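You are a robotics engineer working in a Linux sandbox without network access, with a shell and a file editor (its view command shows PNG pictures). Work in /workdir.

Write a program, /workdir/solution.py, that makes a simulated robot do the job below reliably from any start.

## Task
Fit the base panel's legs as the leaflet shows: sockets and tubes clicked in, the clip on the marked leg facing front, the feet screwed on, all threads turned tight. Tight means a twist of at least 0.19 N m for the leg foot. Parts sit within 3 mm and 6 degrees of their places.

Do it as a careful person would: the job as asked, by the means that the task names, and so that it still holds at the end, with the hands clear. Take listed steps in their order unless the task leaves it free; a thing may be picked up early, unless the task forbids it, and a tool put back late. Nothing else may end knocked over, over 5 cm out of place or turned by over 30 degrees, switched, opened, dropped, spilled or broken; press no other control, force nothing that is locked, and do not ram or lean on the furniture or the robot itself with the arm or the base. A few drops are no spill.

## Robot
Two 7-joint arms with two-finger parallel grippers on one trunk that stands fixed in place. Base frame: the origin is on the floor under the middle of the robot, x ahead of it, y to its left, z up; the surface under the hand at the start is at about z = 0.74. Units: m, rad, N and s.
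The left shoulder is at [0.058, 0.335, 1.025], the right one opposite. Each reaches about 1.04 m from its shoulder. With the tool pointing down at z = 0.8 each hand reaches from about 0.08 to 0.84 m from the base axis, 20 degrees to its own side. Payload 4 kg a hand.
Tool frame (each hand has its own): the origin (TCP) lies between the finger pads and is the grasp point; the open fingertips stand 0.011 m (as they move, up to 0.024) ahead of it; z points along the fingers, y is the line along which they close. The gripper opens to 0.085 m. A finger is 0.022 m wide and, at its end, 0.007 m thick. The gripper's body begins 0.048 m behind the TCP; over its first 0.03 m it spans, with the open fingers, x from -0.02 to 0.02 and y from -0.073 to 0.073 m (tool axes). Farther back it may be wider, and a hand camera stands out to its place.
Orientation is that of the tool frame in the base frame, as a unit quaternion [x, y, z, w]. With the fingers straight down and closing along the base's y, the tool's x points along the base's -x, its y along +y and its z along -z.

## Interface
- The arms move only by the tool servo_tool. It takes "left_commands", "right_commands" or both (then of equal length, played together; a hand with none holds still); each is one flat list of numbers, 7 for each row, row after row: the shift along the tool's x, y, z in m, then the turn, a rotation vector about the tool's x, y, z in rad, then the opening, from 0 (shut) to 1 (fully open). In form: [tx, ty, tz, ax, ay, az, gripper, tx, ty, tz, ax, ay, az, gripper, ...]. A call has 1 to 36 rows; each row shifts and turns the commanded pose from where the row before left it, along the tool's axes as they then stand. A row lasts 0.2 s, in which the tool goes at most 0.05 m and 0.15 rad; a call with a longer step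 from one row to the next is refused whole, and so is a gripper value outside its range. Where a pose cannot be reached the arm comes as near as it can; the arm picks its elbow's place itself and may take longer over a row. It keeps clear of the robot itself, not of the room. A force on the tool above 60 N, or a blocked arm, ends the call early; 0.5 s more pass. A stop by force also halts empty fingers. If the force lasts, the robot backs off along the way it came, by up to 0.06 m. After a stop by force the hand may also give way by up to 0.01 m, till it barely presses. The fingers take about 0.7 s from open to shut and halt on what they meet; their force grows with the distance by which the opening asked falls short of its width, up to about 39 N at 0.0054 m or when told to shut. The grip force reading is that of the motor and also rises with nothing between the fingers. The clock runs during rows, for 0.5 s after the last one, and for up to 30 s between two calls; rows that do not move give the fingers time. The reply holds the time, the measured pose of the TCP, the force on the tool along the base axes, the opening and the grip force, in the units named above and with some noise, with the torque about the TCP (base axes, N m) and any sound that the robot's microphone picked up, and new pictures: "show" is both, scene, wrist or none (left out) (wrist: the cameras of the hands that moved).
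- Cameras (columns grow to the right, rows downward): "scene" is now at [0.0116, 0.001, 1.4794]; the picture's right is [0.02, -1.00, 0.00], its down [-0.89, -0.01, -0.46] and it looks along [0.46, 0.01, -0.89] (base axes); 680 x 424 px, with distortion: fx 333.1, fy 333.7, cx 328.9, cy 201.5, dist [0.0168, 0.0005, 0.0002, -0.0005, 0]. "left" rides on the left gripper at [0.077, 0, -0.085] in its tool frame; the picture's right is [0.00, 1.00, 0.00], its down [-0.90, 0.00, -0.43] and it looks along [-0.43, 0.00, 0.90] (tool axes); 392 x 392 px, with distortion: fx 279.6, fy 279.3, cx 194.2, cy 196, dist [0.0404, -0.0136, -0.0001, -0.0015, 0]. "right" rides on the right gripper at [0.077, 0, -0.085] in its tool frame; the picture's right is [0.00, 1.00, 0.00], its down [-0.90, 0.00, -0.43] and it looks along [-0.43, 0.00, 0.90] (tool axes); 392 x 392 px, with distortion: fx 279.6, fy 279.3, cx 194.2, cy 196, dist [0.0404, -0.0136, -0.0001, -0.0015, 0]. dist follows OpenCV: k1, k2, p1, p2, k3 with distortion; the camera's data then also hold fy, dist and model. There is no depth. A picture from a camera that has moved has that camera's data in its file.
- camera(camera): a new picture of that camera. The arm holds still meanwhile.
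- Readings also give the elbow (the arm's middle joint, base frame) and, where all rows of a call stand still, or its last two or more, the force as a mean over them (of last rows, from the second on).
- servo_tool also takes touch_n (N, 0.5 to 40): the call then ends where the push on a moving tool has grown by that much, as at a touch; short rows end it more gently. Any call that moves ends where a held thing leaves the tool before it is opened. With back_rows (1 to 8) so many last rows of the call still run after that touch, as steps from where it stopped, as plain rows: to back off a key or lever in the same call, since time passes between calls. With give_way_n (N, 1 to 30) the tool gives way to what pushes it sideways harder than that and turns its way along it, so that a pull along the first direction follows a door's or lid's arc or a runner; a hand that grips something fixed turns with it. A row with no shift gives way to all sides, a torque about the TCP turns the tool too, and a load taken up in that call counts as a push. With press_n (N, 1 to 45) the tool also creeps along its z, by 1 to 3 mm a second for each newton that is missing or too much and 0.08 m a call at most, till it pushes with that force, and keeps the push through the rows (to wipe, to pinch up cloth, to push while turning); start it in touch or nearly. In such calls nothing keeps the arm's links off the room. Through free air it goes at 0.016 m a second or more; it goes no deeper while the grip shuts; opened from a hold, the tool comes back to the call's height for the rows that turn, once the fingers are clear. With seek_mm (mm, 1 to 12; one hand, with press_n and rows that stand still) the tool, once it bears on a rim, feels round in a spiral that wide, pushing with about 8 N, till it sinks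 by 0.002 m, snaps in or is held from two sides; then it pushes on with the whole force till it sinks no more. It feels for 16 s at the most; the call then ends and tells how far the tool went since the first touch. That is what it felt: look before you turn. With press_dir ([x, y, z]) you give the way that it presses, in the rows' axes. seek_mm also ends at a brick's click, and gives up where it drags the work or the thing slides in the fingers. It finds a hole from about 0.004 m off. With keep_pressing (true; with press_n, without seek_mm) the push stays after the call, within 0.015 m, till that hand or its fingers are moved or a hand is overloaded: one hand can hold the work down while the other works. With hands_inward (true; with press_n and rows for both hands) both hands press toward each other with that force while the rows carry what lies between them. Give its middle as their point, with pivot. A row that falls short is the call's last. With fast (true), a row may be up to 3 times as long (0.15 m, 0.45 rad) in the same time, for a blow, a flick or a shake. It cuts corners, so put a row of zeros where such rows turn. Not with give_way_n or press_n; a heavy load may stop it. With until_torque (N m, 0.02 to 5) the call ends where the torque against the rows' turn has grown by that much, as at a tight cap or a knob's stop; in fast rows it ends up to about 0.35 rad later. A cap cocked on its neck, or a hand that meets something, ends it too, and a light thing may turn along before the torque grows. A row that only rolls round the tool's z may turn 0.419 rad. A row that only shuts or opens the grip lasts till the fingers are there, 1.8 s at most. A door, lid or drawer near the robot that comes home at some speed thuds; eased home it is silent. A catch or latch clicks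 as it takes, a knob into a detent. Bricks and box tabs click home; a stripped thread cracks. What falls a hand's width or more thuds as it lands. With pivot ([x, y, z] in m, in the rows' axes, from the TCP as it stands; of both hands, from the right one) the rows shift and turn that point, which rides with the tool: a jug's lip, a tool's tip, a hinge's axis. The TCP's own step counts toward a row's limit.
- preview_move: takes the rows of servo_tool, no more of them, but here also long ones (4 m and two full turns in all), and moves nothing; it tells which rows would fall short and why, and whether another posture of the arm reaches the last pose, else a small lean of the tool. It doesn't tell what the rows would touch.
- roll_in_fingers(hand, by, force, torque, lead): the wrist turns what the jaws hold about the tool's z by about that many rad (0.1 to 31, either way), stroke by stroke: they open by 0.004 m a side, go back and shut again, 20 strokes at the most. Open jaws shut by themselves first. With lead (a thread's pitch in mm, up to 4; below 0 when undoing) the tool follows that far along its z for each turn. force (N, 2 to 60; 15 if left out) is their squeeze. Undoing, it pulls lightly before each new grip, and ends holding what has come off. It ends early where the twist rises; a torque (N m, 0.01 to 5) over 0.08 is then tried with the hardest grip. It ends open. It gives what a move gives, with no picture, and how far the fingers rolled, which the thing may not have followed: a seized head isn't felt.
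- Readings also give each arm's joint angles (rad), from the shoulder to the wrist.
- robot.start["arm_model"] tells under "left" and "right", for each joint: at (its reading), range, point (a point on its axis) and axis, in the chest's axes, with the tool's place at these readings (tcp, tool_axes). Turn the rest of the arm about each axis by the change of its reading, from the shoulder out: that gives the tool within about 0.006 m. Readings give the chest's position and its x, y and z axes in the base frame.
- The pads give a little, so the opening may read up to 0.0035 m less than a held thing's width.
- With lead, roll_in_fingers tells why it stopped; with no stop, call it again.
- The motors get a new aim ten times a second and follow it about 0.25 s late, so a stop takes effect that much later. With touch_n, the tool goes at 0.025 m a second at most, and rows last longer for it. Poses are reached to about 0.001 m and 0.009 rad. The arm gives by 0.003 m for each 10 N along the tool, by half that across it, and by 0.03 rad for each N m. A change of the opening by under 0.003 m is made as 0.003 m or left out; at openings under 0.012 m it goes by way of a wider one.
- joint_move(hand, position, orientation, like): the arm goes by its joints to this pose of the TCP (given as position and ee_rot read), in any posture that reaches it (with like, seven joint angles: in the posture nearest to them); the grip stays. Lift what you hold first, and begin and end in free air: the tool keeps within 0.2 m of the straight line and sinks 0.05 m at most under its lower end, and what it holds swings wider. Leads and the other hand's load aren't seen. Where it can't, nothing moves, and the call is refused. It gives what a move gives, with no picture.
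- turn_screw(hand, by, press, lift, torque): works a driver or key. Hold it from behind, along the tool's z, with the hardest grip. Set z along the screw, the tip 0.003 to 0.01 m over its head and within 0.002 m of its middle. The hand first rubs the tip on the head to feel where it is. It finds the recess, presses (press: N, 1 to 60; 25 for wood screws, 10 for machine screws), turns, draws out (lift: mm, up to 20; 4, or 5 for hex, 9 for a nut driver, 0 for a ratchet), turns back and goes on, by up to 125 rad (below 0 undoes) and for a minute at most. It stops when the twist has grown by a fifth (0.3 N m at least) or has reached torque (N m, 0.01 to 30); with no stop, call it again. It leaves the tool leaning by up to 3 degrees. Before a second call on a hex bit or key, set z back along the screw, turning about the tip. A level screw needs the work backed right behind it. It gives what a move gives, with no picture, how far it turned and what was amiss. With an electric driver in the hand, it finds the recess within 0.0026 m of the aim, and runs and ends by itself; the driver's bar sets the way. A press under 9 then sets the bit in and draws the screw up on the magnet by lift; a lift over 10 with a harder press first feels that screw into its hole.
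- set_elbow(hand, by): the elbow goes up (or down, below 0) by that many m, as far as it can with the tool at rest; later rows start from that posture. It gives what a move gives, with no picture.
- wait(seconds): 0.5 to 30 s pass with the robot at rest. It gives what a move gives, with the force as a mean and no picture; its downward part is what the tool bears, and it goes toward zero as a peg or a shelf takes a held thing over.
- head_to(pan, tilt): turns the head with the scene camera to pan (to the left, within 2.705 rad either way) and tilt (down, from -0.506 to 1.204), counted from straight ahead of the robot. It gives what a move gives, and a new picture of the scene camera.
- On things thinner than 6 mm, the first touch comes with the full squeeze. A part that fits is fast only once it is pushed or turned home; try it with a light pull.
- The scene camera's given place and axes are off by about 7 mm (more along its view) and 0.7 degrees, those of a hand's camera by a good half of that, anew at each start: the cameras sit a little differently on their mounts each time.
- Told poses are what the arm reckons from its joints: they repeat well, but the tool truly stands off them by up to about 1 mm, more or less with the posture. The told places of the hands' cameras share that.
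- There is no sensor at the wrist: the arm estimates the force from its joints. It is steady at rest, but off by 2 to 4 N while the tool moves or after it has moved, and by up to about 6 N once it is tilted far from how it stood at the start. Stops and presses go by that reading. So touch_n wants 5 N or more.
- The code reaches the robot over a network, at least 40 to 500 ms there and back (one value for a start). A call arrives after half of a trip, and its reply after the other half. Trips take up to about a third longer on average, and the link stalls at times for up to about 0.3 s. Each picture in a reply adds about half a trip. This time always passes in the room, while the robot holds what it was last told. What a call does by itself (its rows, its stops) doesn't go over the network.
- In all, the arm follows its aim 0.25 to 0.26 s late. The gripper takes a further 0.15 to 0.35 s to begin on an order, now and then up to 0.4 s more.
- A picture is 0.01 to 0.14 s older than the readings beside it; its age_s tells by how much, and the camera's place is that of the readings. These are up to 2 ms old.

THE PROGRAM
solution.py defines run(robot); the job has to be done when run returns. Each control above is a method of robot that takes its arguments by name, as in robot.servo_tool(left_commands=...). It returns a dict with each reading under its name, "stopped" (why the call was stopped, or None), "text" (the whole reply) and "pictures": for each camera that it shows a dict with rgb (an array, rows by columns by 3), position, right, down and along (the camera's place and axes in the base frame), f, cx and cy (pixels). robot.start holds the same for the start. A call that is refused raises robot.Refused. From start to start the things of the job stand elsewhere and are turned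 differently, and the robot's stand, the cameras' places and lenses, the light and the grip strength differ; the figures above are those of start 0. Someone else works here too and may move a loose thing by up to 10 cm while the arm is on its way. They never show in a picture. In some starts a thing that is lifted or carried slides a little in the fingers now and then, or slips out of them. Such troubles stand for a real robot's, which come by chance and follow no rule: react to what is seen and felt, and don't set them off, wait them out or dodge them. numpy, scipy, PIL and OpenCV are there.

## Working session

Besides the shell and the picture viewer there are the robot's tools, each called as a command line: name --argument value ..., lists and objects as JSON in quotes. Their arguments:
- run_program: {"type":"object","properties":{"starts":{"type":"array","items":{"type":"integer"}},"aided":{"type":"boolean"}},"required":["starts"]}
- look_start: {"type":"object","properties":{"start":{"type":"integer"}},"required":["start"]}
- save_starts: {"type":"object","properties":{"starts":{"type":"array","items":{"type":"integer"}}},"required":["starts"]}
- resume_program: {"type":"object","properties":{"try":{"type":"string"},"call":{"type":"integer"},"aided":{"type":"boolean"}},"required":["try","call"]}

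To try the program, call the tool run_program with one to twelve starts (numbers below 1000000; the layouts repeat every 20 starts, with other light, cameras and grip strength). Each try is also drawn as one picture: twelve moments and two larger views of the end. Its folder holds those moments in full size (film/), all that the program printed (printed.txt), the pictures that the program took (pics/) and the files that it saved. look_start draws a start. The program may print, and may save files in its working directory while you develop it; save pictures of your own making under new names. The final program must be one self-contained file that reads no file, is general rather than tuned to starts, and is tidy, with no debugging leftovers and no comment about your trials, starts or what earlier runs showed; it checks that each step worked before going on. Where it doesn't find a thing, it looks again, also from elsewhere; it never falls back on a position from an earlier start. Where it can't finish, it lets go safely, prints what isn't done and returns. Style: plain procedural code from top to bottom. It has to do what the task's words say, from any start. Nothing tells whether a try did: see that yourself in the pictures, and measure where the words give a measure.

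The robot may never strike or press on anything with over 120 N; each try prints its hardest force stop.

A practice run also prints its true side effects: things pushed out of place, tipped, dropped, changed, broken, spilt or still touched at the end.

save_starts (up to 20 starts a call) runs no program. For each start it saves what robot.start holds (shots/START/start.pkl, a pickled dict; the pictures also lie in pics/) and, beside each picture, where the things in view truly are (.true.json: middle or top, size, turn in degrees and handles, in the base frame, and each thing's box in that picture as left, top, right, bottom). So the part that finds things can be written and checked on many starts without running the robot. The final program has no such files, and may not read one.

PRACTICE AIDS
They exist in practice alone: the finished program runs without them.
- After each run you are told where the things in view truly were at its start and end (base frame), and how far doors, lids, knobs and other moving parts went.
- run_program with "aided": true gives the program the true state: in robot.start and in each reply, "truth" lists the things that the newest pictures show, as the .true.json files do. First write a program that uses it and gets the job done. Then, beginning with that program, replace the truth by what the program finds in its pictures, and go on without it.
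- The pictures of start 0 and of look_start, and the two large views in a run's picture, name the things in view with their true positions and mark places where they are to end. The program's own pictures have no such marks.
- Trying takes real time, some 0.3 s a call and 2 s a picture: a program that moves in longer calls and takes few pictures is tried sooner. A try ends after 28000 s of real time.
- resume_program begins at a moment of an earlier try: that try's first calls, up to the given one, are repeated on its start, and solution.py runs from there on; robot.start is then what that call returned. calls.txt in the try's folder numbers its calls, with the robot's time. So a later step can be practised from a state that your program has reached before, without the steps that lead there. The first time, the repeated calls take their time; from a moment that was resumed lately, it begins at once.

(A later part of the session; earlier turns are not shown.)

```bash
cd /workdir; cat > dev/motion0.py <<'E'
import numpy as np, cv2, json
from scipy.spatial.transform import Rotation
np.set_printoptions(precision=4, suppress=True, linewidth=170)
SIDE = {"left": 1, "right": -1}
UP = np.array([0.0, 0.0, 1.0])
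DOWN = np.diag([-1.0, 1.0, -1.0])
UPPER_ARM, FOREARM, HAND_LENGTH = 0.4215, 0.3145, 0.3095
LENS = np.array([0.077, 0.0, -0.085])
SIGHT = np.array([-0.431, 0.0, 0.902])
state = {}
def unit(v):
    v = np.asarray(v, float)
    return v / np.maximum(np.linalg.norm(v, axis=-1, keepdims=True), 1e-12)
def turn(v): return Rotation.from_rotvec(v).as_matrix()
def rotvec(r): return Rotation.from_matrix(r).as_rotvec()
def frame(rot=np.eye(3), pos=(0,0,0)):
    rot, pos = np.asarray(rot, float), np.asarray(pos, float)
    out = np.zeros(np.broadcast_shapes(rot.shape[:-2], pos.shape[:-1]) + (4, 4))
    out[..., :3, :3], out[..., :3, 3], out[..., 3, 3] = rot, pos, 1
    return out
inv=np.linalg.inv
def tool_rot(yaw, pitch=0.0): return turn(UP*np.radians(yaw)) @ turn([0, -np.radians(pitch), 0]) @ DOWN
def shoulder(hand): return np.array([0.058, 0.335*SIDE[hand], 1.025])
def posture(hand, tools, swivel=0.3):
    z, y = tools[..., :3, 2], tools[..., :3, 1]
    span = tools[..., :3, 3] - HAND_LENGTH*z - shoulder(hand)
    reach = np.linalg.norm(span, axis=-1)[..., None]
    along = span/reach
    up = unit(UP - along*along[..., 2:])
    out = SIDE[hand]*np.cross(up, along)
    a = np.clip((reach**2+UPPER_ARM**2-FOREARM**2)/(2*reach), -UPPER_ARM, UPPER_ARM)
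    elbow = a*along + np.sqrt(UPPER_ARM**2-a**2)*(np.cos(swivel)*up+np.sin(swivel)*out)
    forearm = unit(span-elbow)
    hinge = unit(np.cross(z, forearm))
    bend = np.arccos(np.clip((forearm*z).sum(-1), -1, 1))
    roll = SIDE[hand]*np.arctan2((np.cross(hinge, y)*z).sum(-1), (hinge*y).sum(-1))
    return reach[..., 0], bend, roll
def lean_and_twist(rot):
    lean = unit(np.cross(-UP, rot[:, 2]))*np.arccos(np.clip(-rot[2, 2], -1, 1))
    rest = turn(-lean) @ rot @ DOWN
    return lean, np.arctan2(rest[1, 0], rest[0, 0])
def glide(a, b, turns=0, step=0.045):
    (l0, t0), (l1, t1) = lean_and_twist(a[:3, :3]), lean_and_twist(b[:3, :3])
    twist = (t1-t0+np.pi) % (2*np.pi)-np.pi+2*np.pi*turns
    n = max(np.linalg.norm(b[:3, 3]-a[:3, 3])/step, (abs(twist)+np.linalg.norm(l1-l0))/0.14)
    s = np.linspace(0, 1, int(n)+2)[1:, None]
    return frame(turn(l0+s*(l1-l0)) @ turn(UP*(t0+s*twist)) @ DOWN, a[:3, 3]+s*(b[:3, 3]-a[:3, 3]))
def measured(hand):
    r=state['reading']
    return frame(Rotation.from_quat(r[hand+'_ee_rot']).as_matrix(), r[hand+'_position'])
def play(hand, poses, **o):
    for i in range(0,len(poses),36):
        chunk=np.concatenate([[state['aim'][hand]],poses[i:i+36]])
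        steps=inv(chunk[:-1])@chunk[1:]
        rows=np.c_[steps[:,:3,3],rotvec(steps[:,:3,:3]),np.full(len(steps),state['open'][hand])]
        r=state['reading']=state['robot'].servo_tool(**{hand+'_commands':rows.ravel().tolist()},**o)
        state['aim'][hand]=chunk[-1]
        if r['stopped']: print('STOP',r['stopped']); break
    e=inv(state['aim'][hand])@measured(hand)
    if np.linalg.norm(e[:3,3])>0.0025 or np.linalg.norm(rotvec(e[:3,:3]))>0.02:
        print('off',hand,e[:3,3],rotvec(e[:3,:3]),r[hand+'_joint angles']); state['aim'][hand]=measured(hand)
    return r
def move(hand, goal, **o):
    a=state['aim'][hand]; best=None
    for k in (0,-1,1):
        p=glide(a,goal,k); roll=np.unwrap(posture(hand,np.concatenate([[a],p]))[2])
        roll+=2*np.pi*np.round((state['reading'][hand+'_joint angles'][6]-roll[0])/(2*np.pi))
        c=max(abs(roll[-1]),2.9)+0.001*len(p)
        if best is None or c<best[0]: best=(c,p)
    return play(hand,np.concatenate([best[1],[goal]]),**o)
def viewpoint(target,yaw,pitch,dist):
    R=tool_rot(yaw,pitch); return frame(R,np.array(target)-R@(LENS+SIGHT*dist))
def init(robot):
    state.update(robot=robot,reading=robot.start,open={h:1.0 for h in SIDE},aim={})
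    for h in SIDE: state['aim'][h]=measured(h)
def park(hand):
    s=SIDE[hand]; goal=frame(tool_rot(120*s),[0.27,0.62*s,1.08])
    r=state['reading']=state['robot'].joint_move(hand=hand,position=goal[:3,3].tolist(),orientation=Rotation.from_matrix(goal[:3,:3]).as_quat().tolist(),like=[-1.3,0.1,-0.4,1.75,0.0,1.3,1.7])
    state['aim'][hand]=goal; print('park',r[hand+'_joint angles'],r['time'],(measured(hand)-goal)[:3,3])
E
cat dev/motion0.py > solution.py; cat >> solution.py <<'E'
import pickle
LOG=[]
def shot(c,tag):
    r=state['robot'].camera(camera=c)
    LOG.append(dict(tag=tag,cam=c,truth=r.get('truth'),pic=r['pictures'][c],reading={k:v for k,v in state['reading'].items() if k.startswith(('left_','right_'))}))
    return r.get('truth')
def run(robot):
    init(robot)
    P=[t for t in robot.start['truth'] if 'panel' in t['name']][0]
    for h in SIDE:
        a=state['aim'][h]
        move(h,frame(a[:3,:3],[a[0,3]-0.08,a[1,3],1.1]))
        park(h)
    r=state['reading']=robot.head_to(pan=0,tilt=1.05)
    T=shot('scene','scene')
    c=np.array(P['centre'])+[0,0,0.009]
    legs=[c+turn(UP*np.radians(P['yaw']))@[sx*0.135,sy*0.09,0] for sx in(-1,1) for sy in(-1,1)]
    for h,s in SIDE.items():
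        home=state['aim'][h]
        for x in (0.33,0.55):
            move(h,viewpoint([x,c[1]+s*0.35,0.76],70*s,-10,0.36)); shot(h,'survey')
        L=min(legs,key=lambda l:np.linalg.norm(l[:2]-[0.36,0.12*s]))
        for tgt,yaw,pitch,d in ((c,90,-15,0.40),(L,190,0,0.22),(L,100,10,0.22),(L,10,0,0.22)):
            move(h,viewpoint(tgt,yaw*s,pitch,d)); shot(h,'cal')
        todo=[t for t in T if t['centre'][1]*s>c[1]*s and (t['name']=='leg clip' or t['tilt']>3)][:2]
        for t in todo:
            for k in (0,180):
                v=viewpoint(t['centre'],t['yaw']+k,10,0.26)
                d,b,_=posture(h,v)
                if 0.26<d<0.7 and b<1.9 and abs(_)<2.9:
                    move(h,v); shot(h,'close')
        move(h,home)
    pickle.dump(LOG,open('log.pkl','wb'))
    print(state['reading']['time'])
E
```

```text
(no output)
```

run_program --starts '[0,1,2,3,4,5,6,7,8,9]' --aided true

```text
start 0: the program ran to its end; ended at 87 s after 44 calls; force stops 0; side effects: none; picture: runs/010_start0/film.png
truly, at the start (base frame, m): unit base panel middle [0.384, 0.072, 0.749], turned -86.0 degrees; leg clip middle [0.534, 0.505, 0.751], turned -115.0 degrees; leg socket middle [0.301, 0.47, 0.761], turned -115.0 degrees; leg tube middle [0.549, 0.351, 0.79], turned -97.0 degrees; leg foot middle [0.302, -0.178, 0.767], turned -90.0 degrees; leg socket middle [0.266, 0.393, 0.761], turned -115.0 degrees; leg tube middle [0.49, -0.204, 0.756], turned -145.0 degrees; leg foot middle [0.37, -0.377, 0.764], turned -56.0 degrees; leg socket middle [0.379, 0.434, 0.761], turned -115.0 degrees; leg tube middle [0.503, 0.415, 0.756], turned 176.0 degrees; leg foot middle [0.245, -0.331, 0.764], turned -104.0 degrees; leg socket middle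 [0.343, 0.357, 0.761], turned -115.0 degrees; leg tube middle [0.485, -0.347, 0.756], turned 102.0 degrees; leg foot middle [0.387, -0.263, 0.767], turned -90.0 degrees; leaflet middle [0.68, 0.058, 0.873], turned -96.0 degrees; foot board middle [0.345, -0.22, 0.752], turned -90.0 degrees
truly, at the end (base frame, m): unit base panel middle [0.384, 0.072, 0.749], turned -86.0 degrees; leg clip middle [0.534, 0.505, 0.751], turned -115.0 degrees; leg socket middle [0.301, 0.47, 0.761], turned -115.0 degrees; leg tube middle [0.549, 0.351, 0.79], turned -97.0 degrees; leg foot middle [0.302, -0.178, 0.767], turned -90.0 degrees; leg socket middle [0.266, 0.393, 0.761], turned -115.0 degrees; leg tube middle [0.49, -0.204, 0.756], turned -145.0 degrees; leg foot middle [0.37, -0.377, 0.764], turned -56.0 degrees; leg socket middle [0.379, 0.434, 0.761], turned -115.0 degrees; leg tube middle [0.503, 0.415, 0.756], turned 176.0 degrees; leg foot middle [0.245, -0.331, 0.764], turned -104.0 degrees; leg socket middle [0.343, 0.357, 0.761], turned -115.0 degrees; leg tube middle [0.485, -0.347, 0.756], turned 102.0 degrees; leg foot middle [0.387, -0.263, 0.767], turned -90.0 degrees; socket board middle [0.322, 0.413, 0.746], turned -115.0 degrees
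park [-1.337, 0.14, -0.445, 1.613, 0.058, 1.403, 1.927] 4.6 [-0.0006  0.0005  0.0002]
park [-1.309, 0.136, -0.412, 1.614, 0.049, 1.401, 1.941] 9.8 [-0.0006  0.0001  0.    ]
off right [-0.0007 -0.0027 -0.0001] [ 0.001  -0.0017  0.0027] [-1.203, 0.122, -0.288, 1.623, 0.038, 1.401, 1.953]
86.5

start 1: the program ran to its end; ended at 109 s after 45 calls; force stops 0; side effects: none; picture: runs/010_start1/film.png
truly, at the start (base frame, m): unit base panel middle [0.464, 0.072, 0.749], turned -86.0 degrees; leg clip middle [0.515, 0.351, 0.751], turned 90.0 degrees; leg socket middle [0.323, 0.438, 0.761], turned -81.0 degrees; leg tube middle [0.617, 0.309, 0.79], turned -117.0 degrees; leg foot middle [0.278, -0.216, 0.759], turned 88.0 degrees; leg socket middle [0.336, 0.354, 0.761], turned -81.0 degrees; leg tube middle [0.561, -0.216, 0.79], turned -100.0 degrees; leg foot middle [0.679, -0.276, 0.764], turned -77.0 degrees; leg socket middle [0.407, 0.451, 0.761], turned -81.0 degrees; leg tube middle [0.638, 0.378, 0.756], turned -15.0 degrees; leg foot middle [0.457, -0.355, 0.764], turned -31.0 degrees; leg socket middle [0.42, 0.367, 0.761], turned -81.0 degrees; leg tube middle [0.605, -0.302, 0.756], turned 31.0 degrees; leg foot middle [0.306, -0.375, 0.764], turned 12.0 degrees; foot board middle [0.395, -0.22, 0.752], turned -90.0 degrees; socket board middle [0.371, 0.403, 0.746], turned -81.0 degrees
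truly, at the end (base frame, m): unit base panel middle [0.464, 0.072, 0.749], turned -86.0 degrees; leg clip middle [0.515, 0.351, 0.751], turned 90.0 degrees; leg socket middle [0.323, 0.438, 0.761], turned -81.0 degrees; leg tube middle [0.617, 0.309, 0.79], turned -117.0 degrees; leg foot middle [0.278, -0.216, 0.759], turned 88.0 degrees; leg socket middle [0.336, 0.354, 0.761], turned -81.0 degrees; leg tube middle [0.561, -0.216, 0.79], turned -100.0 degrees; leg foot middle [0.679, -0.276, 0.764], turned -77.0 degrees; leg socket middle [0.407, 0.451, 0.761], turned -81.0 degrees; leg tube middle [0.638, 0.378, 0.756], turned -15.0 degrees; leg foot middle [0.457, -0.355, 0.764], turned -31.0 degrees; leg socket middle [0.42, 0.367, 0.761], turned -81.0 degrees; leg tube middle [0.605, -0.302, 0.756], turned 31.0 degrees; leg foot middle [0.306, -0.375, 0.764], turned 12.0 degrees; socket board middle [0.371, 0.403, 0.746], turned -81.0 degrees
park [-1.309, 0.134, -0.412, 1.616, 0.051, 1.4, 1.937] 14.9 [-0.0004 -0.0003 -0.0002]
park [-1.297, 0.134, -0.398, 1.616, 0.049, 1.401, 1.943] 20.7 [-0.0003  0.     -0.0001]
off right [-0.0012 -0.0029  0.0004] [-0.0017 -0.001   0.0072] [-1.279, 0.127, -0.372, 1.623, 0.047, 1.398, 1.941]
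109.3

start 2: the program ran to its end; ended at 104 s after 45 calls; force stops 0; side effects: none; picture: runs/010_start2/film.png
truly, at the start (base frame, m): unit base panel middle [0.426, 0.036, 0.749], turned -93.0 degrees; leg clip middle [0.555, 0.45, 0.751], turned -58.0 degrees; leg socket middle [0.273, 0.371, 0.761], turned -73.0 degrees; leg tube middle [0.576, 0.292, 0.79], turned -81.0 degrees; leg foot middle [0.263, -0.222, 0.767], turned -91.0 degrees; leg socket middle [0.298, 0.29, 0.761], turned -73.0 degrees; leg tube middle [0.502, -0.251, 0.79], turned -78.0 degrees; leg foot middle [0.299, -0.428, 0.764], turned -88.0 degrees; leg socket middle [0.354, 0.396, 0.761], turned -73.0 degrees; leg tube middle [0.46, 0.33, 0.756], turned 89.0 degrees; leg foot middle [0.348, -0.223, 0.767], turned -91.0 degrees; leg socket middle [0.379, 0.315, 0.761], turned -73.0 degrees; leg tube middle [0.618, -0.259, 0.756], turned -10.0 degrees; leg foot middle [0.496, -0.38, 0.764], turned -85.0 degrees; socket board middle [0.326, 0.343, 0.746], turned -73.0 degrees; leaflet middle [0.715, 0.052, 0.873], turned -88.0 degrees
truly, at the end (base frame, m): unit base panel middle [0.426, 0.036, 0.749], turned -93.0 degrees; leg clip middle [0.555, 0.45, 0.751], turned -58.0 degrees; leg socket middle [0.273, 0.371, 0.761], turned -73.0 degrees; leg tube middle [0.576, 0.292, 0.79], turned -81.0 degrees; leg foot middle [0.263, -0.222, 0.767], turned -91.0 degrees; leg socket middle [0.298, 0.29, 0.761], turned -73.0 degrees; leg tube middle [0.502, -0.251, 0.79], turned -78.0 degrees; leg foot middle [0.299, -0.428, 0.764], turned -88.0 degrees; leg socket middle [0.354, 0.396, 0.761], turned -73.0 degrees; leg tube middle [0.46, 0.33, 0.756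], turned 89.0 degrees; leg foot middle [0.348, -0.223, 0.767], turned -91.0 degrees; leg socket middle [0.379, 0.315, 0.761], turned -73.0 degrees; leg tube middle [0.618, -0.259, 0.756], turned -10.0 degrees; leg foot middle [0.496, -0.38, 0.764], turned -85.0 degrees; socket board middle [0.326, 0.343, 0.746], turned -73.0 degrees
park [-1.421, 0.148, -0.548, 1.611, 0.075, 1.405, 1.909] 4.9 [-0.0003  0.0003  0.0002]
park [-1.297, 0.131, -0.398, 1.621, 0.051, 1.395, 1.936] 10.4 [-0.0006  0.     -0.0006]
103.5

start 3: the program ran to its end; ended at 87 s after 41 calls; force stops 0; side effects: none; picture: runs/010_start3/film.png
truly, at the start (base frame, m): unit base panel middle [0.365, -0.087, 0.749], turned -87.0 degrees; leg clip middle [0.582, 0.33, 0.751], turned -89.0 degrees; leg socket middle [0.279, 0.264, 0.761], turned -71.0 degrees; leg tube middle [0.484, 0.177, 0.79], turned -75.0 degrees; leg foot middle [0.388, -0.548, 0.764], turned 145.0 degrees; leg socket middle [0.307, 0.184, 0.761], turned -71.0 degrees; leg tube middle [0.59, -0.256, 0.79], turned -123.0 degrees; leg foot middle [0.486, -0.439, 0.764], turned 80.0 degrees; leg socket middle [0.359, 0.292, 0.761], turned -71.0 degrees; leg tube middle [0.488, 0.247, 0.79], turned -82.0 degrees; leg foot middle [0.388, -0.327, 0.767], turned -90.0 degrees; leg socket middle [0.387, 0.211, 0.761], turned -71.0 degrees; leg tube middle [0.558, -0.337, 0.756], turned -2.0 degrees; leg foot middle [0.388, -0.412, 0.767], turned -90.0 degrees; leaflet middle [0.709, 0.025, 0.873], turned -105.0 degrees; socket board middle [0.333, 0.238, 0.746], turned -71.0 degrees
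truly, at the end (base frame, m): unit base panel middle [0.365, -0.087, 0.749], turned -87.0 degrees; leg clip middle [0.582, 0.33, 0.751], turned -89.0 degrees; leg socket middle [0.279, 0.264, 0.761], turned -71.0 degrees; leg tube middle [0.484, 0.177, 0.79], turned -75.0 degrees; leg foot middle [0.388, -0.548, 0.764], turned 145.0 degrees; leg socket middle [0.307, 0.184, 0.761], turned -71.0 degrees; leg tube middle [0.59, -0.256, 0.79], turned -123.0 degrees; leg foot middle [0.486, -0.439, 0.764], turned 80.0 degrees; leg socket middle [0.359, 0.292, 0.761], turned -71.0 degrees; leg tube middle [0.488, 0.247, 0.79], turned -82.0 degrees; leg foot middle [0.388, -0.327, 0.767], turned -90.0 degrees; leg socket middle [0.387, 0.211, 0.761], turned -71.0 degrees; leg tube middle [0.558, -0.337, 0.756], turned -2.0 degrees; leg foot middle [0.388, -0.412, 0.767], turned -90.0 degrees; foot board middle [0.345, -0.37, 0.752], turned -90.0 degrees
park [-1.33, 0.141, -0.443, 1.611, 0.063, 1.405, 1.923] 5.3 [-0.0007  0.0008 -0.0002]
park [-1.408, 0.147, -0.534, 1.613, 0.073, 1.403, 1.913] 20.8 [-0.0003  0.      0.    ]
off left [-0.0003  0.0027 -0.0003] [-0.0027 -0.0007 -0.0044] [-1.189, 0.122, -0.271, 1.623, 0.033, 1.403, 1.955]
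86.9

start 4: the program ran to its end; ended at 126 s after 49 calls; force stops 0; side effects: none; picture: runs/010_start4/film.png
truly, at the start (base frame, m): unit base panel middle [0.388, -0.119, 0.749], turned -88.0 degrees; leg clip middle [0.513, 0.237, 0.751], turned -113.0 degrees; leg socket middle [0.288, 0.271, 0.761], turned -91.0 degrees; leg tube middle [0.491, 0.133, 0.756], turned -137.0 degrees; leg foot middle [0.24, -0.381, 0.764], turned 8.0 degrees; leg socket middle [0.286, 0.186, 0.761], turned -91.0 degrees; leg tube middle [0.483, -0.356, 0.756], turned -23.0 degrees; leg foot middle [0.267, -0.564, 0.759], turned 87.0 degrees; leg socket middle [0.373, 0.269, 0.761], turned -91.0 degrees; leg tube middle [0.57, 0.161, 0.79], turned -98.0 degrees; leg foot middle [0.652, -0.448, 0.764], turned -128.0 degrees; leg socket middle [0.371, 0.184, 0.761], turned -91.0 degrees; leg tube middle [0.535, -0.547, 0.756], turned -155.0 degrees; leg foot middle [0.369, -0.499, 0.767], turned -95.0 degrees; foot board middle [0.331, -0.453, 0.752], turned -95.0 degrees; leaflet middle [0.69, -0.141, 0.873], turned -101.0 degrees
truly, at the end (base frame, m): unit base panel middle [0.388, -0.119, 0.749], turned -88.0 degrees; leg clip middle [0.513, 0.237, 0.751], turned -113.0 degrees; leg socket middle [0.288, 0.271, 0.761], turned -91.0 degrees; leg tube middle [0.491, 0.133, 0.756], turned -137.0 degrees; leg foot middle [0.24, -0.381, 0.764], turned 8.0 degrees; leg socket middle [0.286, 0.186, 0.761], turned -91.0 degrees; leg tube middle [0.483, -0.356, 0.756], turned -23.0 degrees; leg foot middle [0.267, -0.564, 0.759], turned 87.0 degrees; leg socket middle [0.373, 0.269, 0.761], turned -91.0 degrees; leg tube middle [0.57, 0.161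, 0.79], turned -98.0 degrees; leg foot middle [0.652, -0.448, 0.764], turned -128.0 degrees; leg socket middle [0.371, 0.184, 0.761], turned -91.0 degrees; leg tube middle [0.535, -0.547, 0.756], turned -155.0 degrees; leg foot middle [0.369, -0.499, 0.767], turned -95.0 degrees; foot board middle [0.331, -0.453, 0.752], turned -95.0 degrees
park [-1.349, 0.141, -0.464, 1.614, 0.061, 1.403, 1.929] 7.0 [-0.0002 -0.0001  0.0001]
park [-1.346, 0.138, -0.461, 1.616, 0.061, 1.4, 1.927] 23.4 [0.0001 0.0007 0.    ]
off left [-0.0009  0.0024  0.0003] [-0.001  -0.0017 -0.0044] [-1.354, 0.138, -0.468, 1.618, 0.065, 1.401, 1.925]
125.3

start 5: the program ran to its end; ended at 89 s after 45 calls; force stops 0; side effects: none; picture: runs/010_start5/film.png
truly, at the start (base frame, m): unit base panel middle [0.447, 0.038, 0.749], turned -86.0 degrees; leg clip middle [0.553, 0.445, 0.751], turned -69.0 degrees; leg socket middle [0.351, 0.4, 0.761], turned -108.0 degrees; leg tube middle [0.604, 0.269, 0.79], turned -73.0 degrees; leg foot middle [0.428, -0.373, 0.764], turned 104.0 degrees; leg socket middle [0.325, 0.319, 0.761], turned -108.0 degrees; leg tube middle [0.599, -0.21, 0.756], turned -26.0 degrees; leg foot middle [0.298, -0.39, 0.764], turned 128.0 degrees; leg socket middle [0.431, 0.374, 0.761], turned -108.0 degrees; leg tube middle [0.58, 0.346, 0.79], turned -66.0 degrees; leg foot middle [0.4, -0.226, 0.767], turned -91.0 degrees; leg socket middle [0.406, 0.293, 0.761], turned -108.0 degrees; leg tube middle [0.542, -0.383, 0.756], turned 167.0 degrees; leg foot middle [0.606, -0.307, 0.764], turned -123.0 degrees; foot board middle [0.357, -0.268, 0.752], turned -91.0 degrees; leaflet middle [0.775, 0.143, 0.873], turned -92.0 degrees
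truly, at the end (base frame, m): unit base panel middle [0.447, 0.038, 0.749], turned -86.0 degrees; leg clip middle [0.553, 0.445, 0.751], turned -69.0 degrees; leg socket middle [0.351, 0.4, 0.761], turned -108.0 degrees; leg tube middle [0.604, 0.269, 0.79], turned -73.0 degrees; leg foot middle [0.428, -0.373, 0.764], turned 104.0 degrees; leg socket middle [0.325, 0.319, 0.761], turned -108.0 degrees; leg tube middle [0.599, -0.21, 0.756], turned -26.0 degrees; leg foot middle [0.298, -0.39, 0.764], turned 128.0 degrees; leg socket middle [0.431, 0.374, 0.761], turned -108.0 degrees; leg tube middle [0.58, 0.346, 0.79], turned -66.0 degrees; leg foot middle [0.4, -0.226, 0.767], turned -91.0 degrees; leg socket middle [0.406, 0.293, 0.761], turned -108.0 degrees; leg tube middle [0.542, -0.383, 0.756], turned 167.0 degrees; leg foot middle [0.606, -0.307, 0.764], turned -123.0 degrees; socket board middle [0.378, 0.346, 0.746], turned -108.0 degrees
park [-1.347, 0.145, -0.464, 1.611, 0.063, 1.407, 1.925] 5.2 [ 0.      0.0004 -0.0001]
park [-1.358, 0.141, -0.473, 1.614, 0.061, 1.403, 1.927] 10.2 [-0.0005  0.0001  0.    ]
89.1

start 6: the program ran to its end; ended at 82 s after 41 calls; force stops 0; side effects: none; picture: runs/010_start6/film.png
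truly, at the start (base frame, m): unit base panel middle [0.47, 0.045, 0.749], turned -86.0 degrees; leg clip middle [0.569, 0.464, 0.751], turned -65.0 degrees; leg socket middle [0.299, 0.379, 0.761], turned -92.0 degrees; leg tube middle [0.55, 0.296, 0.79], turned -105.0 degrees; leg foot middle [0.292, -0.297, 0.764], turned -95.0 degrees; leg socket middle [0.296, 0.294, 0.761], turned -92.0 degrees; leg tube middle [0.517, -0.181, 0.79], turned -78.0 degrees; leg foot middle [0.372, -0.412, 0.764], turned 50.0 degrees; leg socket middle [0.384, 0.376, 0.761], turned -92.0 degrees; leg tube middle [0.465, 0.271, 0.79], turned -98.0 degrees; leg foot middle [0.659, -0.229, 0.764], turned -39.0 degrees; leg socket middle [0.381, 0.292, 0.761], turned -92.0 degrees; leg tube middle [0.534, -0.306, 0.756], turned 173.0 degrees; leg foot middle [0.473, -0.382, 0.764], turned -175.0 degrees; foot board middle [0.385, -0.25, 0.752], turned -86.0 degrees; socket board middle [0.34, 0.335, 0.746], turned -92.0 degrees
truly, at the end (base frame, m): unit base panel middle [0.47, 0.045, 0.749], turned -86.0 degrees; leg clip middle [0.569, 0.464, 0.751], turned -65.0 degrees; leg socket middle [0.299, 0.379, 0.761], turned -92.0 degrees; leg tube middle [0.55, 0.296, 0.79], turned -105.0 degrees; leg foot middle [0.292, -0.297, 0.764], turned -95.0 degrees; leg socket middle [0.296, 0.294, 0.761], turned -92.0 degrees; leg tube middle [0.517, -0.181, 0.79], turned -78.0 degrees; leg foot middle [0.372, -0.412, 0.764], turned 50.0 degrees; leg socket middle [0.384, 0.376, 0.761], turned -92.0 degrees; leg tube middle [0.465, 0.271, 0.79], turned -98.0 degrees; leg foot middle [0.659, -0.229, 0.764], turned -39.0 degrees; leg socket middle [0.381, 0.292, 0.761], turned -92.0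 degrees; leg tube middle [0.534, -0.306, 0.756], turned 173.0 degrees; leg foot middle [0.473, -0.382, 0.764], turned -175.0 degrees; socket board middle [0.34, 0.335, 0.746], turned -92.0 degrees
park [-1.396, 0.147, -0.515, 1.611, 0.068, 1.403, 1.92] 4.7 [-0.0005  0.0005  0.0003]
park [-1.353, 0.141, -0.468, 1.613, 0.061, 1.405, 1.925] 10.0 [-0.0003  0.0002 -0.0001]
81.8

start 7: the program ran to its end; ended at 86 s after 43 calls; force stops 0; side effects: none; picture: runs/010_start7/film.png
truly, at the start (base frame, m): unit base panel middle [0.486, 0.04, 0.749], turned -88.0 degrees; leg clip middle [0.57, 0.458, 0.751], turned -48.0 degrees; leg socket middle [0.317, 0.39, 0.761], turned -76.0 degrees; leg tube middle [0.613, 0.304, 0.79], turned -59.0 degrees; leg foot middle [0.455, -0.425, 0.764], turned 57.0 degrees; leg socket middle [0.337, 0.308, 0.761], turned -76.0 degrees; leg tube middle [0.605, -0.197, 0.79], turned -73.0 degrees; leg foot middle [0.318, -0.364, 0.759], turned -11.0 degrees; leg socket middle [0.399, 0.41, 0.761], turned -76.0 degrees; leg tube middle [0.622, 0.37, 0.79], turned -99.0 degrees; leg foot middle [0.494, -0.205, 0.759], turned -95.0 degrees; leg socket middle [0.419, 0.328, 0.761], turned -76.0 degrees; leg tube middle [0.691, -0.346, 0.756], turned -12.0 degrees; leg foot middle [0.545, -0.305, 0.764], turned -44.0 degrees; foot board middle [0.376, -0.253, 0.752], turned -90.0 degrees; leaflet middle [0.782, -0.019, 0.873], turned -101.0 degrees
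truly, at the end (base frame, m): unit base panel middle [0.486, 0.04, 0.749], turned -88.0 degrees; leg clip middle [0.57, 0.458, 0.751], turned -48.0 degrees; leg socket middle [0.317, 0.39, 0.761], turned -76.0 degrees; leg tube middle [0.613, 0.304, 0.79], turned -59.0 degrees; leg foot middle [0.455, -0.425, 0.764], turned 57.0 degrees; leg socket middle [0.337, 0.308, 0.761], turned -76.0 degrees; leg tube middle [0.605, -0.197, 0.79], turned -73.0 degrees; leg foot middle [0.318, -0.364, 0.759], turned -11.0 degrees; leg socket middle [0.399, 0.41, 0.761], turned -76.0 degrees; leg tube middle [0.622, 0.37, 0.79], turned -99.0 degrees; leg foot middle [0.494, -0.205, 0.759], turned -95.0 degrees; leg socket middle [0.419, 0.328, 0.761], turned -76.0 degrees; leg tube middle [0.691, -0.346, 0.756], turned -12.0 degrees; leg foot middle [0.545, -0.305, 0.764], turned -44.0 degrees; socket board middle [0.368, 0.359, 0.746], turned -76.0 degrees
park [-1.323, 0.14, -0.429, 1.611, 0.054, 1.405, 1.936] 4.5 [0.     0.0005 0.0003]
park [-1.349, 0.14, -0.463, 1.614, 0.061, 1.401, 1.925] 10.0 [-0.0002 -0.0002 -0.0001]
85.9

start 8: the program ran to its end; ended at 82 s after 41 calls; force stops 0; side effects: none; picture: runs/010_start8/film.png
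truly, at the start (base frame, m): unit base panel middle [0.499, 0.06, 0.749], turned 177.0 degrees; leg clip middle [0.7, 0.392, 0.751], turned -73.0 degrees; leg socket middle [0.334, 0.396, 0.761], turned -87.0 degrees; leg tube middle [0.672, 0.277, 0.79], turned -74.0 degrees; leg foot middle [0.455, -0.156, 0.764], turned 93.0 degrees; leg socket middle [0.338, 0.311, 0.761], turned -87.0 degrees; leg tube middle [0.633, -0.215, 0.756], turned -157.0 degrees; leg foot middle [0.402, -0.313, 0.767], turned -90.0 degrees; leg socket middle [0.419, 0.399, 0.761], turned -87.0 degrees; leg tube middle [0.609, 0.305, 0.756], turned 78.0 degrees; leg foot middle [0.611, -0.382, 0.764], turned -6.0 degrees; leg socket middle [0.422, 0.315, 0.761], turned -87.0 degrees; leg tube middle [0.6, -0.289, 0.79], turned -101.0 degrees; leg foot middle [0.51, -0.444, 0.764], turned 144.0 degrees; foot board middle [0.445, -0.27, 0.752], turned -90.0 degrees; socket board middle [0.378, 0.355, 0.746], turned -87.0 degrees
truly, at the end (base frame, m): unit base panel middle [0.499, 0.06, 0.749], turned 177.0 degrees; leg clip middle [0.7, 0.392, 0.751], turned -73.0 degrees; leg socket middle [0.334, 0.396, 0.761], turned -87.0 degrees; leg tube middle [0.672, 0.277, 0.79], turned -74.0 degrees; leg foot middle [0.455, -0.156, 0.764], turned 93.0 degrees; leg socket middle [0.338, 0.311, 0.761], turned -87.0 degrees; leg tube middle [0.633, -0.215, 0.756], turned -157.0 degrees; leg foot middle [0.402, -0.313, 0.767], turned -90.0 degrees; leg socket middle [0.419, 0.399, 0.761], turned -87.0 degrees; leg tube middle [0.609, 0.305, 0.756], turned 78.0 degrees; leg foot middle [0.611, -0.382, 0.764], turned -6.0 degrees; leg socket middle [0.422, 0.315, 0.761], turned -87.0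 degrees; leg tube middle [0.6, -0.289, 0.79], turned -101.0 degrees; leg foot middle [0.51, -0.444, 0.764], turned 144.0 degrees; socket board middle [0.378, 0.355, 0.746], turned -87.0 degrees
park [-1.34, 0.14, -0.452, 1.613, 0.058, 1.403, 1.93] 5.1 [-0.0003  0.0003  0.    ]
park [-1.302, 0.134, -0.412, 1.618, 0.059, 1.4, 1.929] 10.1 [-0.0008 -0.0002 -0.0002]
81.8

start 9: the program ran to its end; ended at 88 s after 40 calls; force stops 0; side effects: none; picture: runs/010_start9/film.png
truly, at the start (base frame, m): unit base panel middle [0.365, 0.027, 0.749], turned -95.0 degrees; leg clip middle [0.361, 0.462, 0.751], turned -117.0 degrees; leg socket middle [0.261, 0.374, 0.761], turned -97.0 degrees; leg tube middle [0.51, 0.282, 0.756], turned -161.0 degrees; leg foot middle [0.498, -0.399, 0.764], turned 116.0 degrees; leg socket middle [0.25, 0.29, 0.761], turned -97.0 degrees; leg tube middle [0.485, -0.224, 0.79], turned -124.0 degrees; leg foot middle [0.377, -0.426, 0.764], turned 110.0 degrees; leg socket middle [0.345, 0.364, 0.761], turned -97.0 degrees; leg tube middle [0.467, 0.359, 0.756], turned -10.0 degrees; leg foot middle [0.374, -0.226, 0.767], turned -90.0 degrees; leg socket middle [0.334, 0.279, 0.761], turned -97.0 degrees; leg tube middle [0.52, -0.285, 0.79], turned -105.0 degrees; leg foot middle [0.656, -0.255, 0.764], turned -29.0 degrees; leaflet middle [0.734, 0.074, 0.873], turned -87.0 degrees; foot board middle [0.332, -0.268, 0.752], turned -90.0 degrees
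truly, at the end (base frame, m): unit base panel middle [0.365, 0.027, 0.749], turned -95.0 degrees; leg clip middle [0.361, 0.462, 0.751], turned -117.0 degrees; leg socket middle [0.261, 0.374, 0.761], turned -97.0 degrees; leg tube middle [0.51, 0.282, 0.756], turned -161.0 degrees; leg foot middle [0.498, -0.399, 0.764], turned 116.0 degrees; leg socket middle [0.25, 0.29, 0.761], turned -97.0 degrees; leg tube middle [0.485, -0.224, 0.79], turned -124.0 degrees; leg foot middle [0.377, -0.426, 0.764], turned 110.0 degrees; leg socket middle [0.345, 0.364, 0.761], turned -97.0 degrees; leg tube middle [0.467, 0.359, 0.756], turned -10.0 degrees; leg foot middle [0.374, -0.226, 0.767], turned -90.0 degrees; leg socket middle [0.334, 0.279, 0.761], turned -97.0 degrees; leg tube middle [0.52, -0.285, 0.79], turned -105.0 degrees; leg foot middle [0.656, -0.255, 0.764], turned -29.0 degrees; socket board middle [0.298, 0.327, 0.746], turned -97.0 degrees
park [-1.318, 0.134, -0.426, 1.618, 0.056, 1.396, 1.934] 4.8 [-0.0004  0.0004 -0.0002]
park [-1.311, 0.138, -0.414, 1.614, 0.052, 1.403, 1.943] 11.1 [-0.0007 -0.0004 -0.0001]
off left [-0.0011  0.0023 -0.0005] [-0.001  -0.0017 -0.0044] [-1.878, 0.286, -1.203, 1.604, 0.272, 1.438, 1.696]
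87.7
```

```bash
cd /workdir; ls; ls dev runs; cat dev/motion0.py; echo ------; sed -n '/^def run/,$p' solution.py
```

```text
dev
mont.py
pics
runs
shots
solution.py
start0
tr.py
v
dev:
cal0.npy
cal0.py
geo.py
lib0.py
mont.py
motion0.py
ortho.py

runs:
002_start0
003_start0
004_start0
005_start0
006_start0
007_start0
008_start0
009_start1
009_start3
009_start7
009_start8
010_start0
010_start1
010_start2
010_start3
010_start4
010_start5
010_start6
010_start7
010_start8
010_start9
import numpy as np, cv2, json
from scipy.spatial.transform import Rotation
np.set_printoptions(precision=4, suppress=True, linewidth=170)
SIDE = {"left": 1, "right": -1}
UP = np.array([0.0, 0.0, 1.0])
DOWN = np.diag([-1.0, 1.0, -1.0])
UPPER_ARM, FOREARM, HAND_LENGTH = 0.4215, 0.3145, 0.3095
LENS = np.array([0.077, 0.0, -0.085])
SIGHT = np.array([-0.431, 0.0, 0.902])
state = {}
def unit(v):
    v = np.asarray(v, float)
    return v / np.maximum(np.linalg.norm(v, axis=-1, keepdims=True), 1e-12)
def turn(v): return Rotation.from_rotvec(v).as_matrix()
def rotvec(r): return Rotation.from_matrix(r).as_rotvec()
def frame(rot=np.eye(3), pos=(0,0,0)):
    rot, pos = np.asarray(rot, float), np.asarray(pos, float)
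    out = np.zeros(np.broadcast_shapes(rot.shape[:-2], pos.shape[:-1]) + (4, 4))
    out[..., :3, :3], out[..., :3, 3], out[..., 3, 3] = rot, pos, 1
    return out
inv=np.linalg.inv
def tool_rot(yaw, pitch=0.0): return turn(UP*np.radians(yaw)) @ turn([0, -np.radians(pitch), 0]) @ DOWN
def shoulder(hand): return np.array([0.058, 0.335*SIDE[hand], 1.025])
def posture(hand, tools, swivel=0.3):
    z, y = tools[..., :3, 2], tools[..., :3, 1]
    span = tools[..., :3, 3] - HAND_LENGTH*z - shoulder(hand)
    reach = np.linalg.norm(span, axis=-1)[..., None]
    along = span/reach
    up = unit(UP - along*along[..., 2:])
    out = SIDE[hand]*np.cross(up, along)
    a = np.clip((reach**2+UPPER_ARM**2-FOREARM**2)/(2*reach), -UPPER_ARM, UPPER_ARM)
    elbow = a*along + np.sqrt(UPPER_ARM**2-a**2)*(np.cos(swivel)*up+np.sin(swivel)*out)
    forearm = unit(span-elbow)
    hinge = unit(np.cross(z, forearm))
    bend = np.arccos(np.clip((forearm*z).sum(-1), -1, 1))
    roll = SIDE[hand]*np.arctan2((np.cross(hinge, y)*z).sum(-1), (hinge*y).sum(-1))
    return reach[..., 0], bend, roll
def lean_and_twist(rot):
    lean = unit(np.cross(-UP, rot[:, 2]))*np.arccos(np.clip(-rot[2, 2], -1, 1))
    rest = turn(-lean) @ rot @ DOWN
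    return lean, np.arctan2(rest[1, 0], rest[0, 0])
def glide(a, b, turns=0, step=0.045):
    (l0, t0), (l1, t1) = lean_and_twist(a[:3, :3]), lean_and_twist(b[:3, :3])
    twist = (t1-t0+np.pi) % (2*np.pi)-np.pi+2*np.pi*turns
    n = max(np.linalg.norm(b[:3, 3]-a[:3, 3])/step, (abs(twist)+np.linalg.norm(l1-l0))/0.14)
    s = np.linspace(0, 1, int(n)+2)[1:, None]
    return frame(turn(l0+s*(l1-l0)) @ turn(UP*(t0+s*twist)) @ DOWN, a[:3, 3]+s*(b[:3, 3]-a[:3, 3]))
def measured(hand):
    r=state['reading']
    return frame(Rotation.from_quat(r[hand+'_ee_rot']).as_matrix(), r[hand+'_position'])
def play(hand, poses, **o):
    for i in range(0,len(poses),36):
        chunk=np.concatenate([[state['aim'][hand]],poses[i:i+36]])
        steps=inv(chunk[:-1])@chunk[1:]
        rows=np.c_[steps[:,:3,3],rotvec(steps[:,:3,:3]),np.full(len(steps),state['open'][hand])]
        r=state['reading']=state['robot'].servo_tool(**{hand+'_commands':rows.ravel().tolist()},**o)
        state['aim'][hand]=chunk[-1]
        if r['stopped']: print('STOP',r['stopped']); break
    e=inv(state['aim'][hand])@measured(hand)
    if np.linalg.norm(e[:3,3])>0.0025 or np.linalg.norm(rotvec(e[:3,:3]))>0.02:
        print('off',hand,e[:3,3],rotvec(e[:3,:3]),r[hand+'_joint angles']); state['aim'][hand]=measured(hand)
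    return r
def move(hand, goal, **o):
    a=state['aim'][hand]; best=None
    for k in (0,-1,1):
        p=glide(a,goal,k); roll=np.unwrap(posture(hand,np.concatenate([[a],p]))[2])
        roll+=2*np.pi*np.round((state['reading'][hand+'_joint angles'][6]-roll[0])/(2*np.pi))
        c=max(abs(roll[-1]),2.9)+0.001*len(p)
        if best is None or c<best[0]: best=(c,p)
    return play(hand,np.concatenate([best[1],[goal]]),**o)
def viewpoint(target,yaw,pitch,dist):
    R=tool_rot(yaw,pitch); return frame(R,np.array(target)-R@(LENS+SIGHT*dist))
def init(robot):
    state.update(robot=robot,reading=robot.start,open={h:1.0 for h in SIDE},aim={})
    for h in SIDE: state['aim'][h]=measured(h)
def park(hand):
    s=SIDE[hand]; goal=frame(tool_rot(120*s),[0.27,0.62*s,1.08])
    r=state['reading']=state['robot'].joint_move(hand=hand,position=goal[:3,3].tolist(),orientation=Rotation.from_matrix(goal[:3,:3]).as_quat().tolist(),like=[-1.3,0.1,-0.4,1.75,0.0,1.3,1.7])
    state['aim'][hand]=goal; print('park',r[hand+'_joint angles'],r['time'],(measured(hand)-goal)[:3,3])
------
def run(robot):
    init(robot)
    P=[t for t in robot.start['truth'] if 'panel' in t['name']][0]
    for h in SIDE:
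        a=state['aim'][h]
        move(h,frame(a[:3,:3],[a[0,3]-0.08,a[1,3],1.1]))
        park(h)
    r=state['reading']=robot.head_to(pan=0,tilt=1.05)
    T=shot('scene','scene')
    c=np.array(P['centre'])+[0,0,0.009]
    legs=[c+turn(UP*np.radians(P['yaw']))@[sx*0.135,sy*0.09,0] for sx in(-1,1) for sy in(-1,1)]
    for h,s in SIDE.items():
        home=state['aim'][h]
        for x in (0.33,0.55):
            move(h,viewpoint([x,c[1]+s*0.35,0.76],70*s,-10,0.36)); shot(h,'survey')
        L=min(legs,key=lambda l:np.linalg.norm(l[:2]-[0.36,0.12*s]))
        for tgt,yaw,pitch,d in ((c,90,-15,0.40),(L,190,0,0.22),(L,100,10,0.22),(L,10,0,0.22)):
            move(h,viewpoint(tgt,yaw*s,pitch,d)); shot(h,'cal')
        todo=[t for t in T if t['centre'][1]*s>c[1]*s and (t['name']=='leg clip' or t['tilt']>3)][:2]
        for t in todo:
            for k in (0,180):
                v=viewpoint(t['centre'],t['yaw']+k,10,0.26)
                d,b,_=posture(h,v)
                if 0.26<d<0.7 and b<1.9 and abs(_)<2.9:
                    move(h,v); shot(h,'close')
        move(h,home)
    pickle.dump(LOG,open('log.pkl','wb'))
    print(state['reading']['time'])
```

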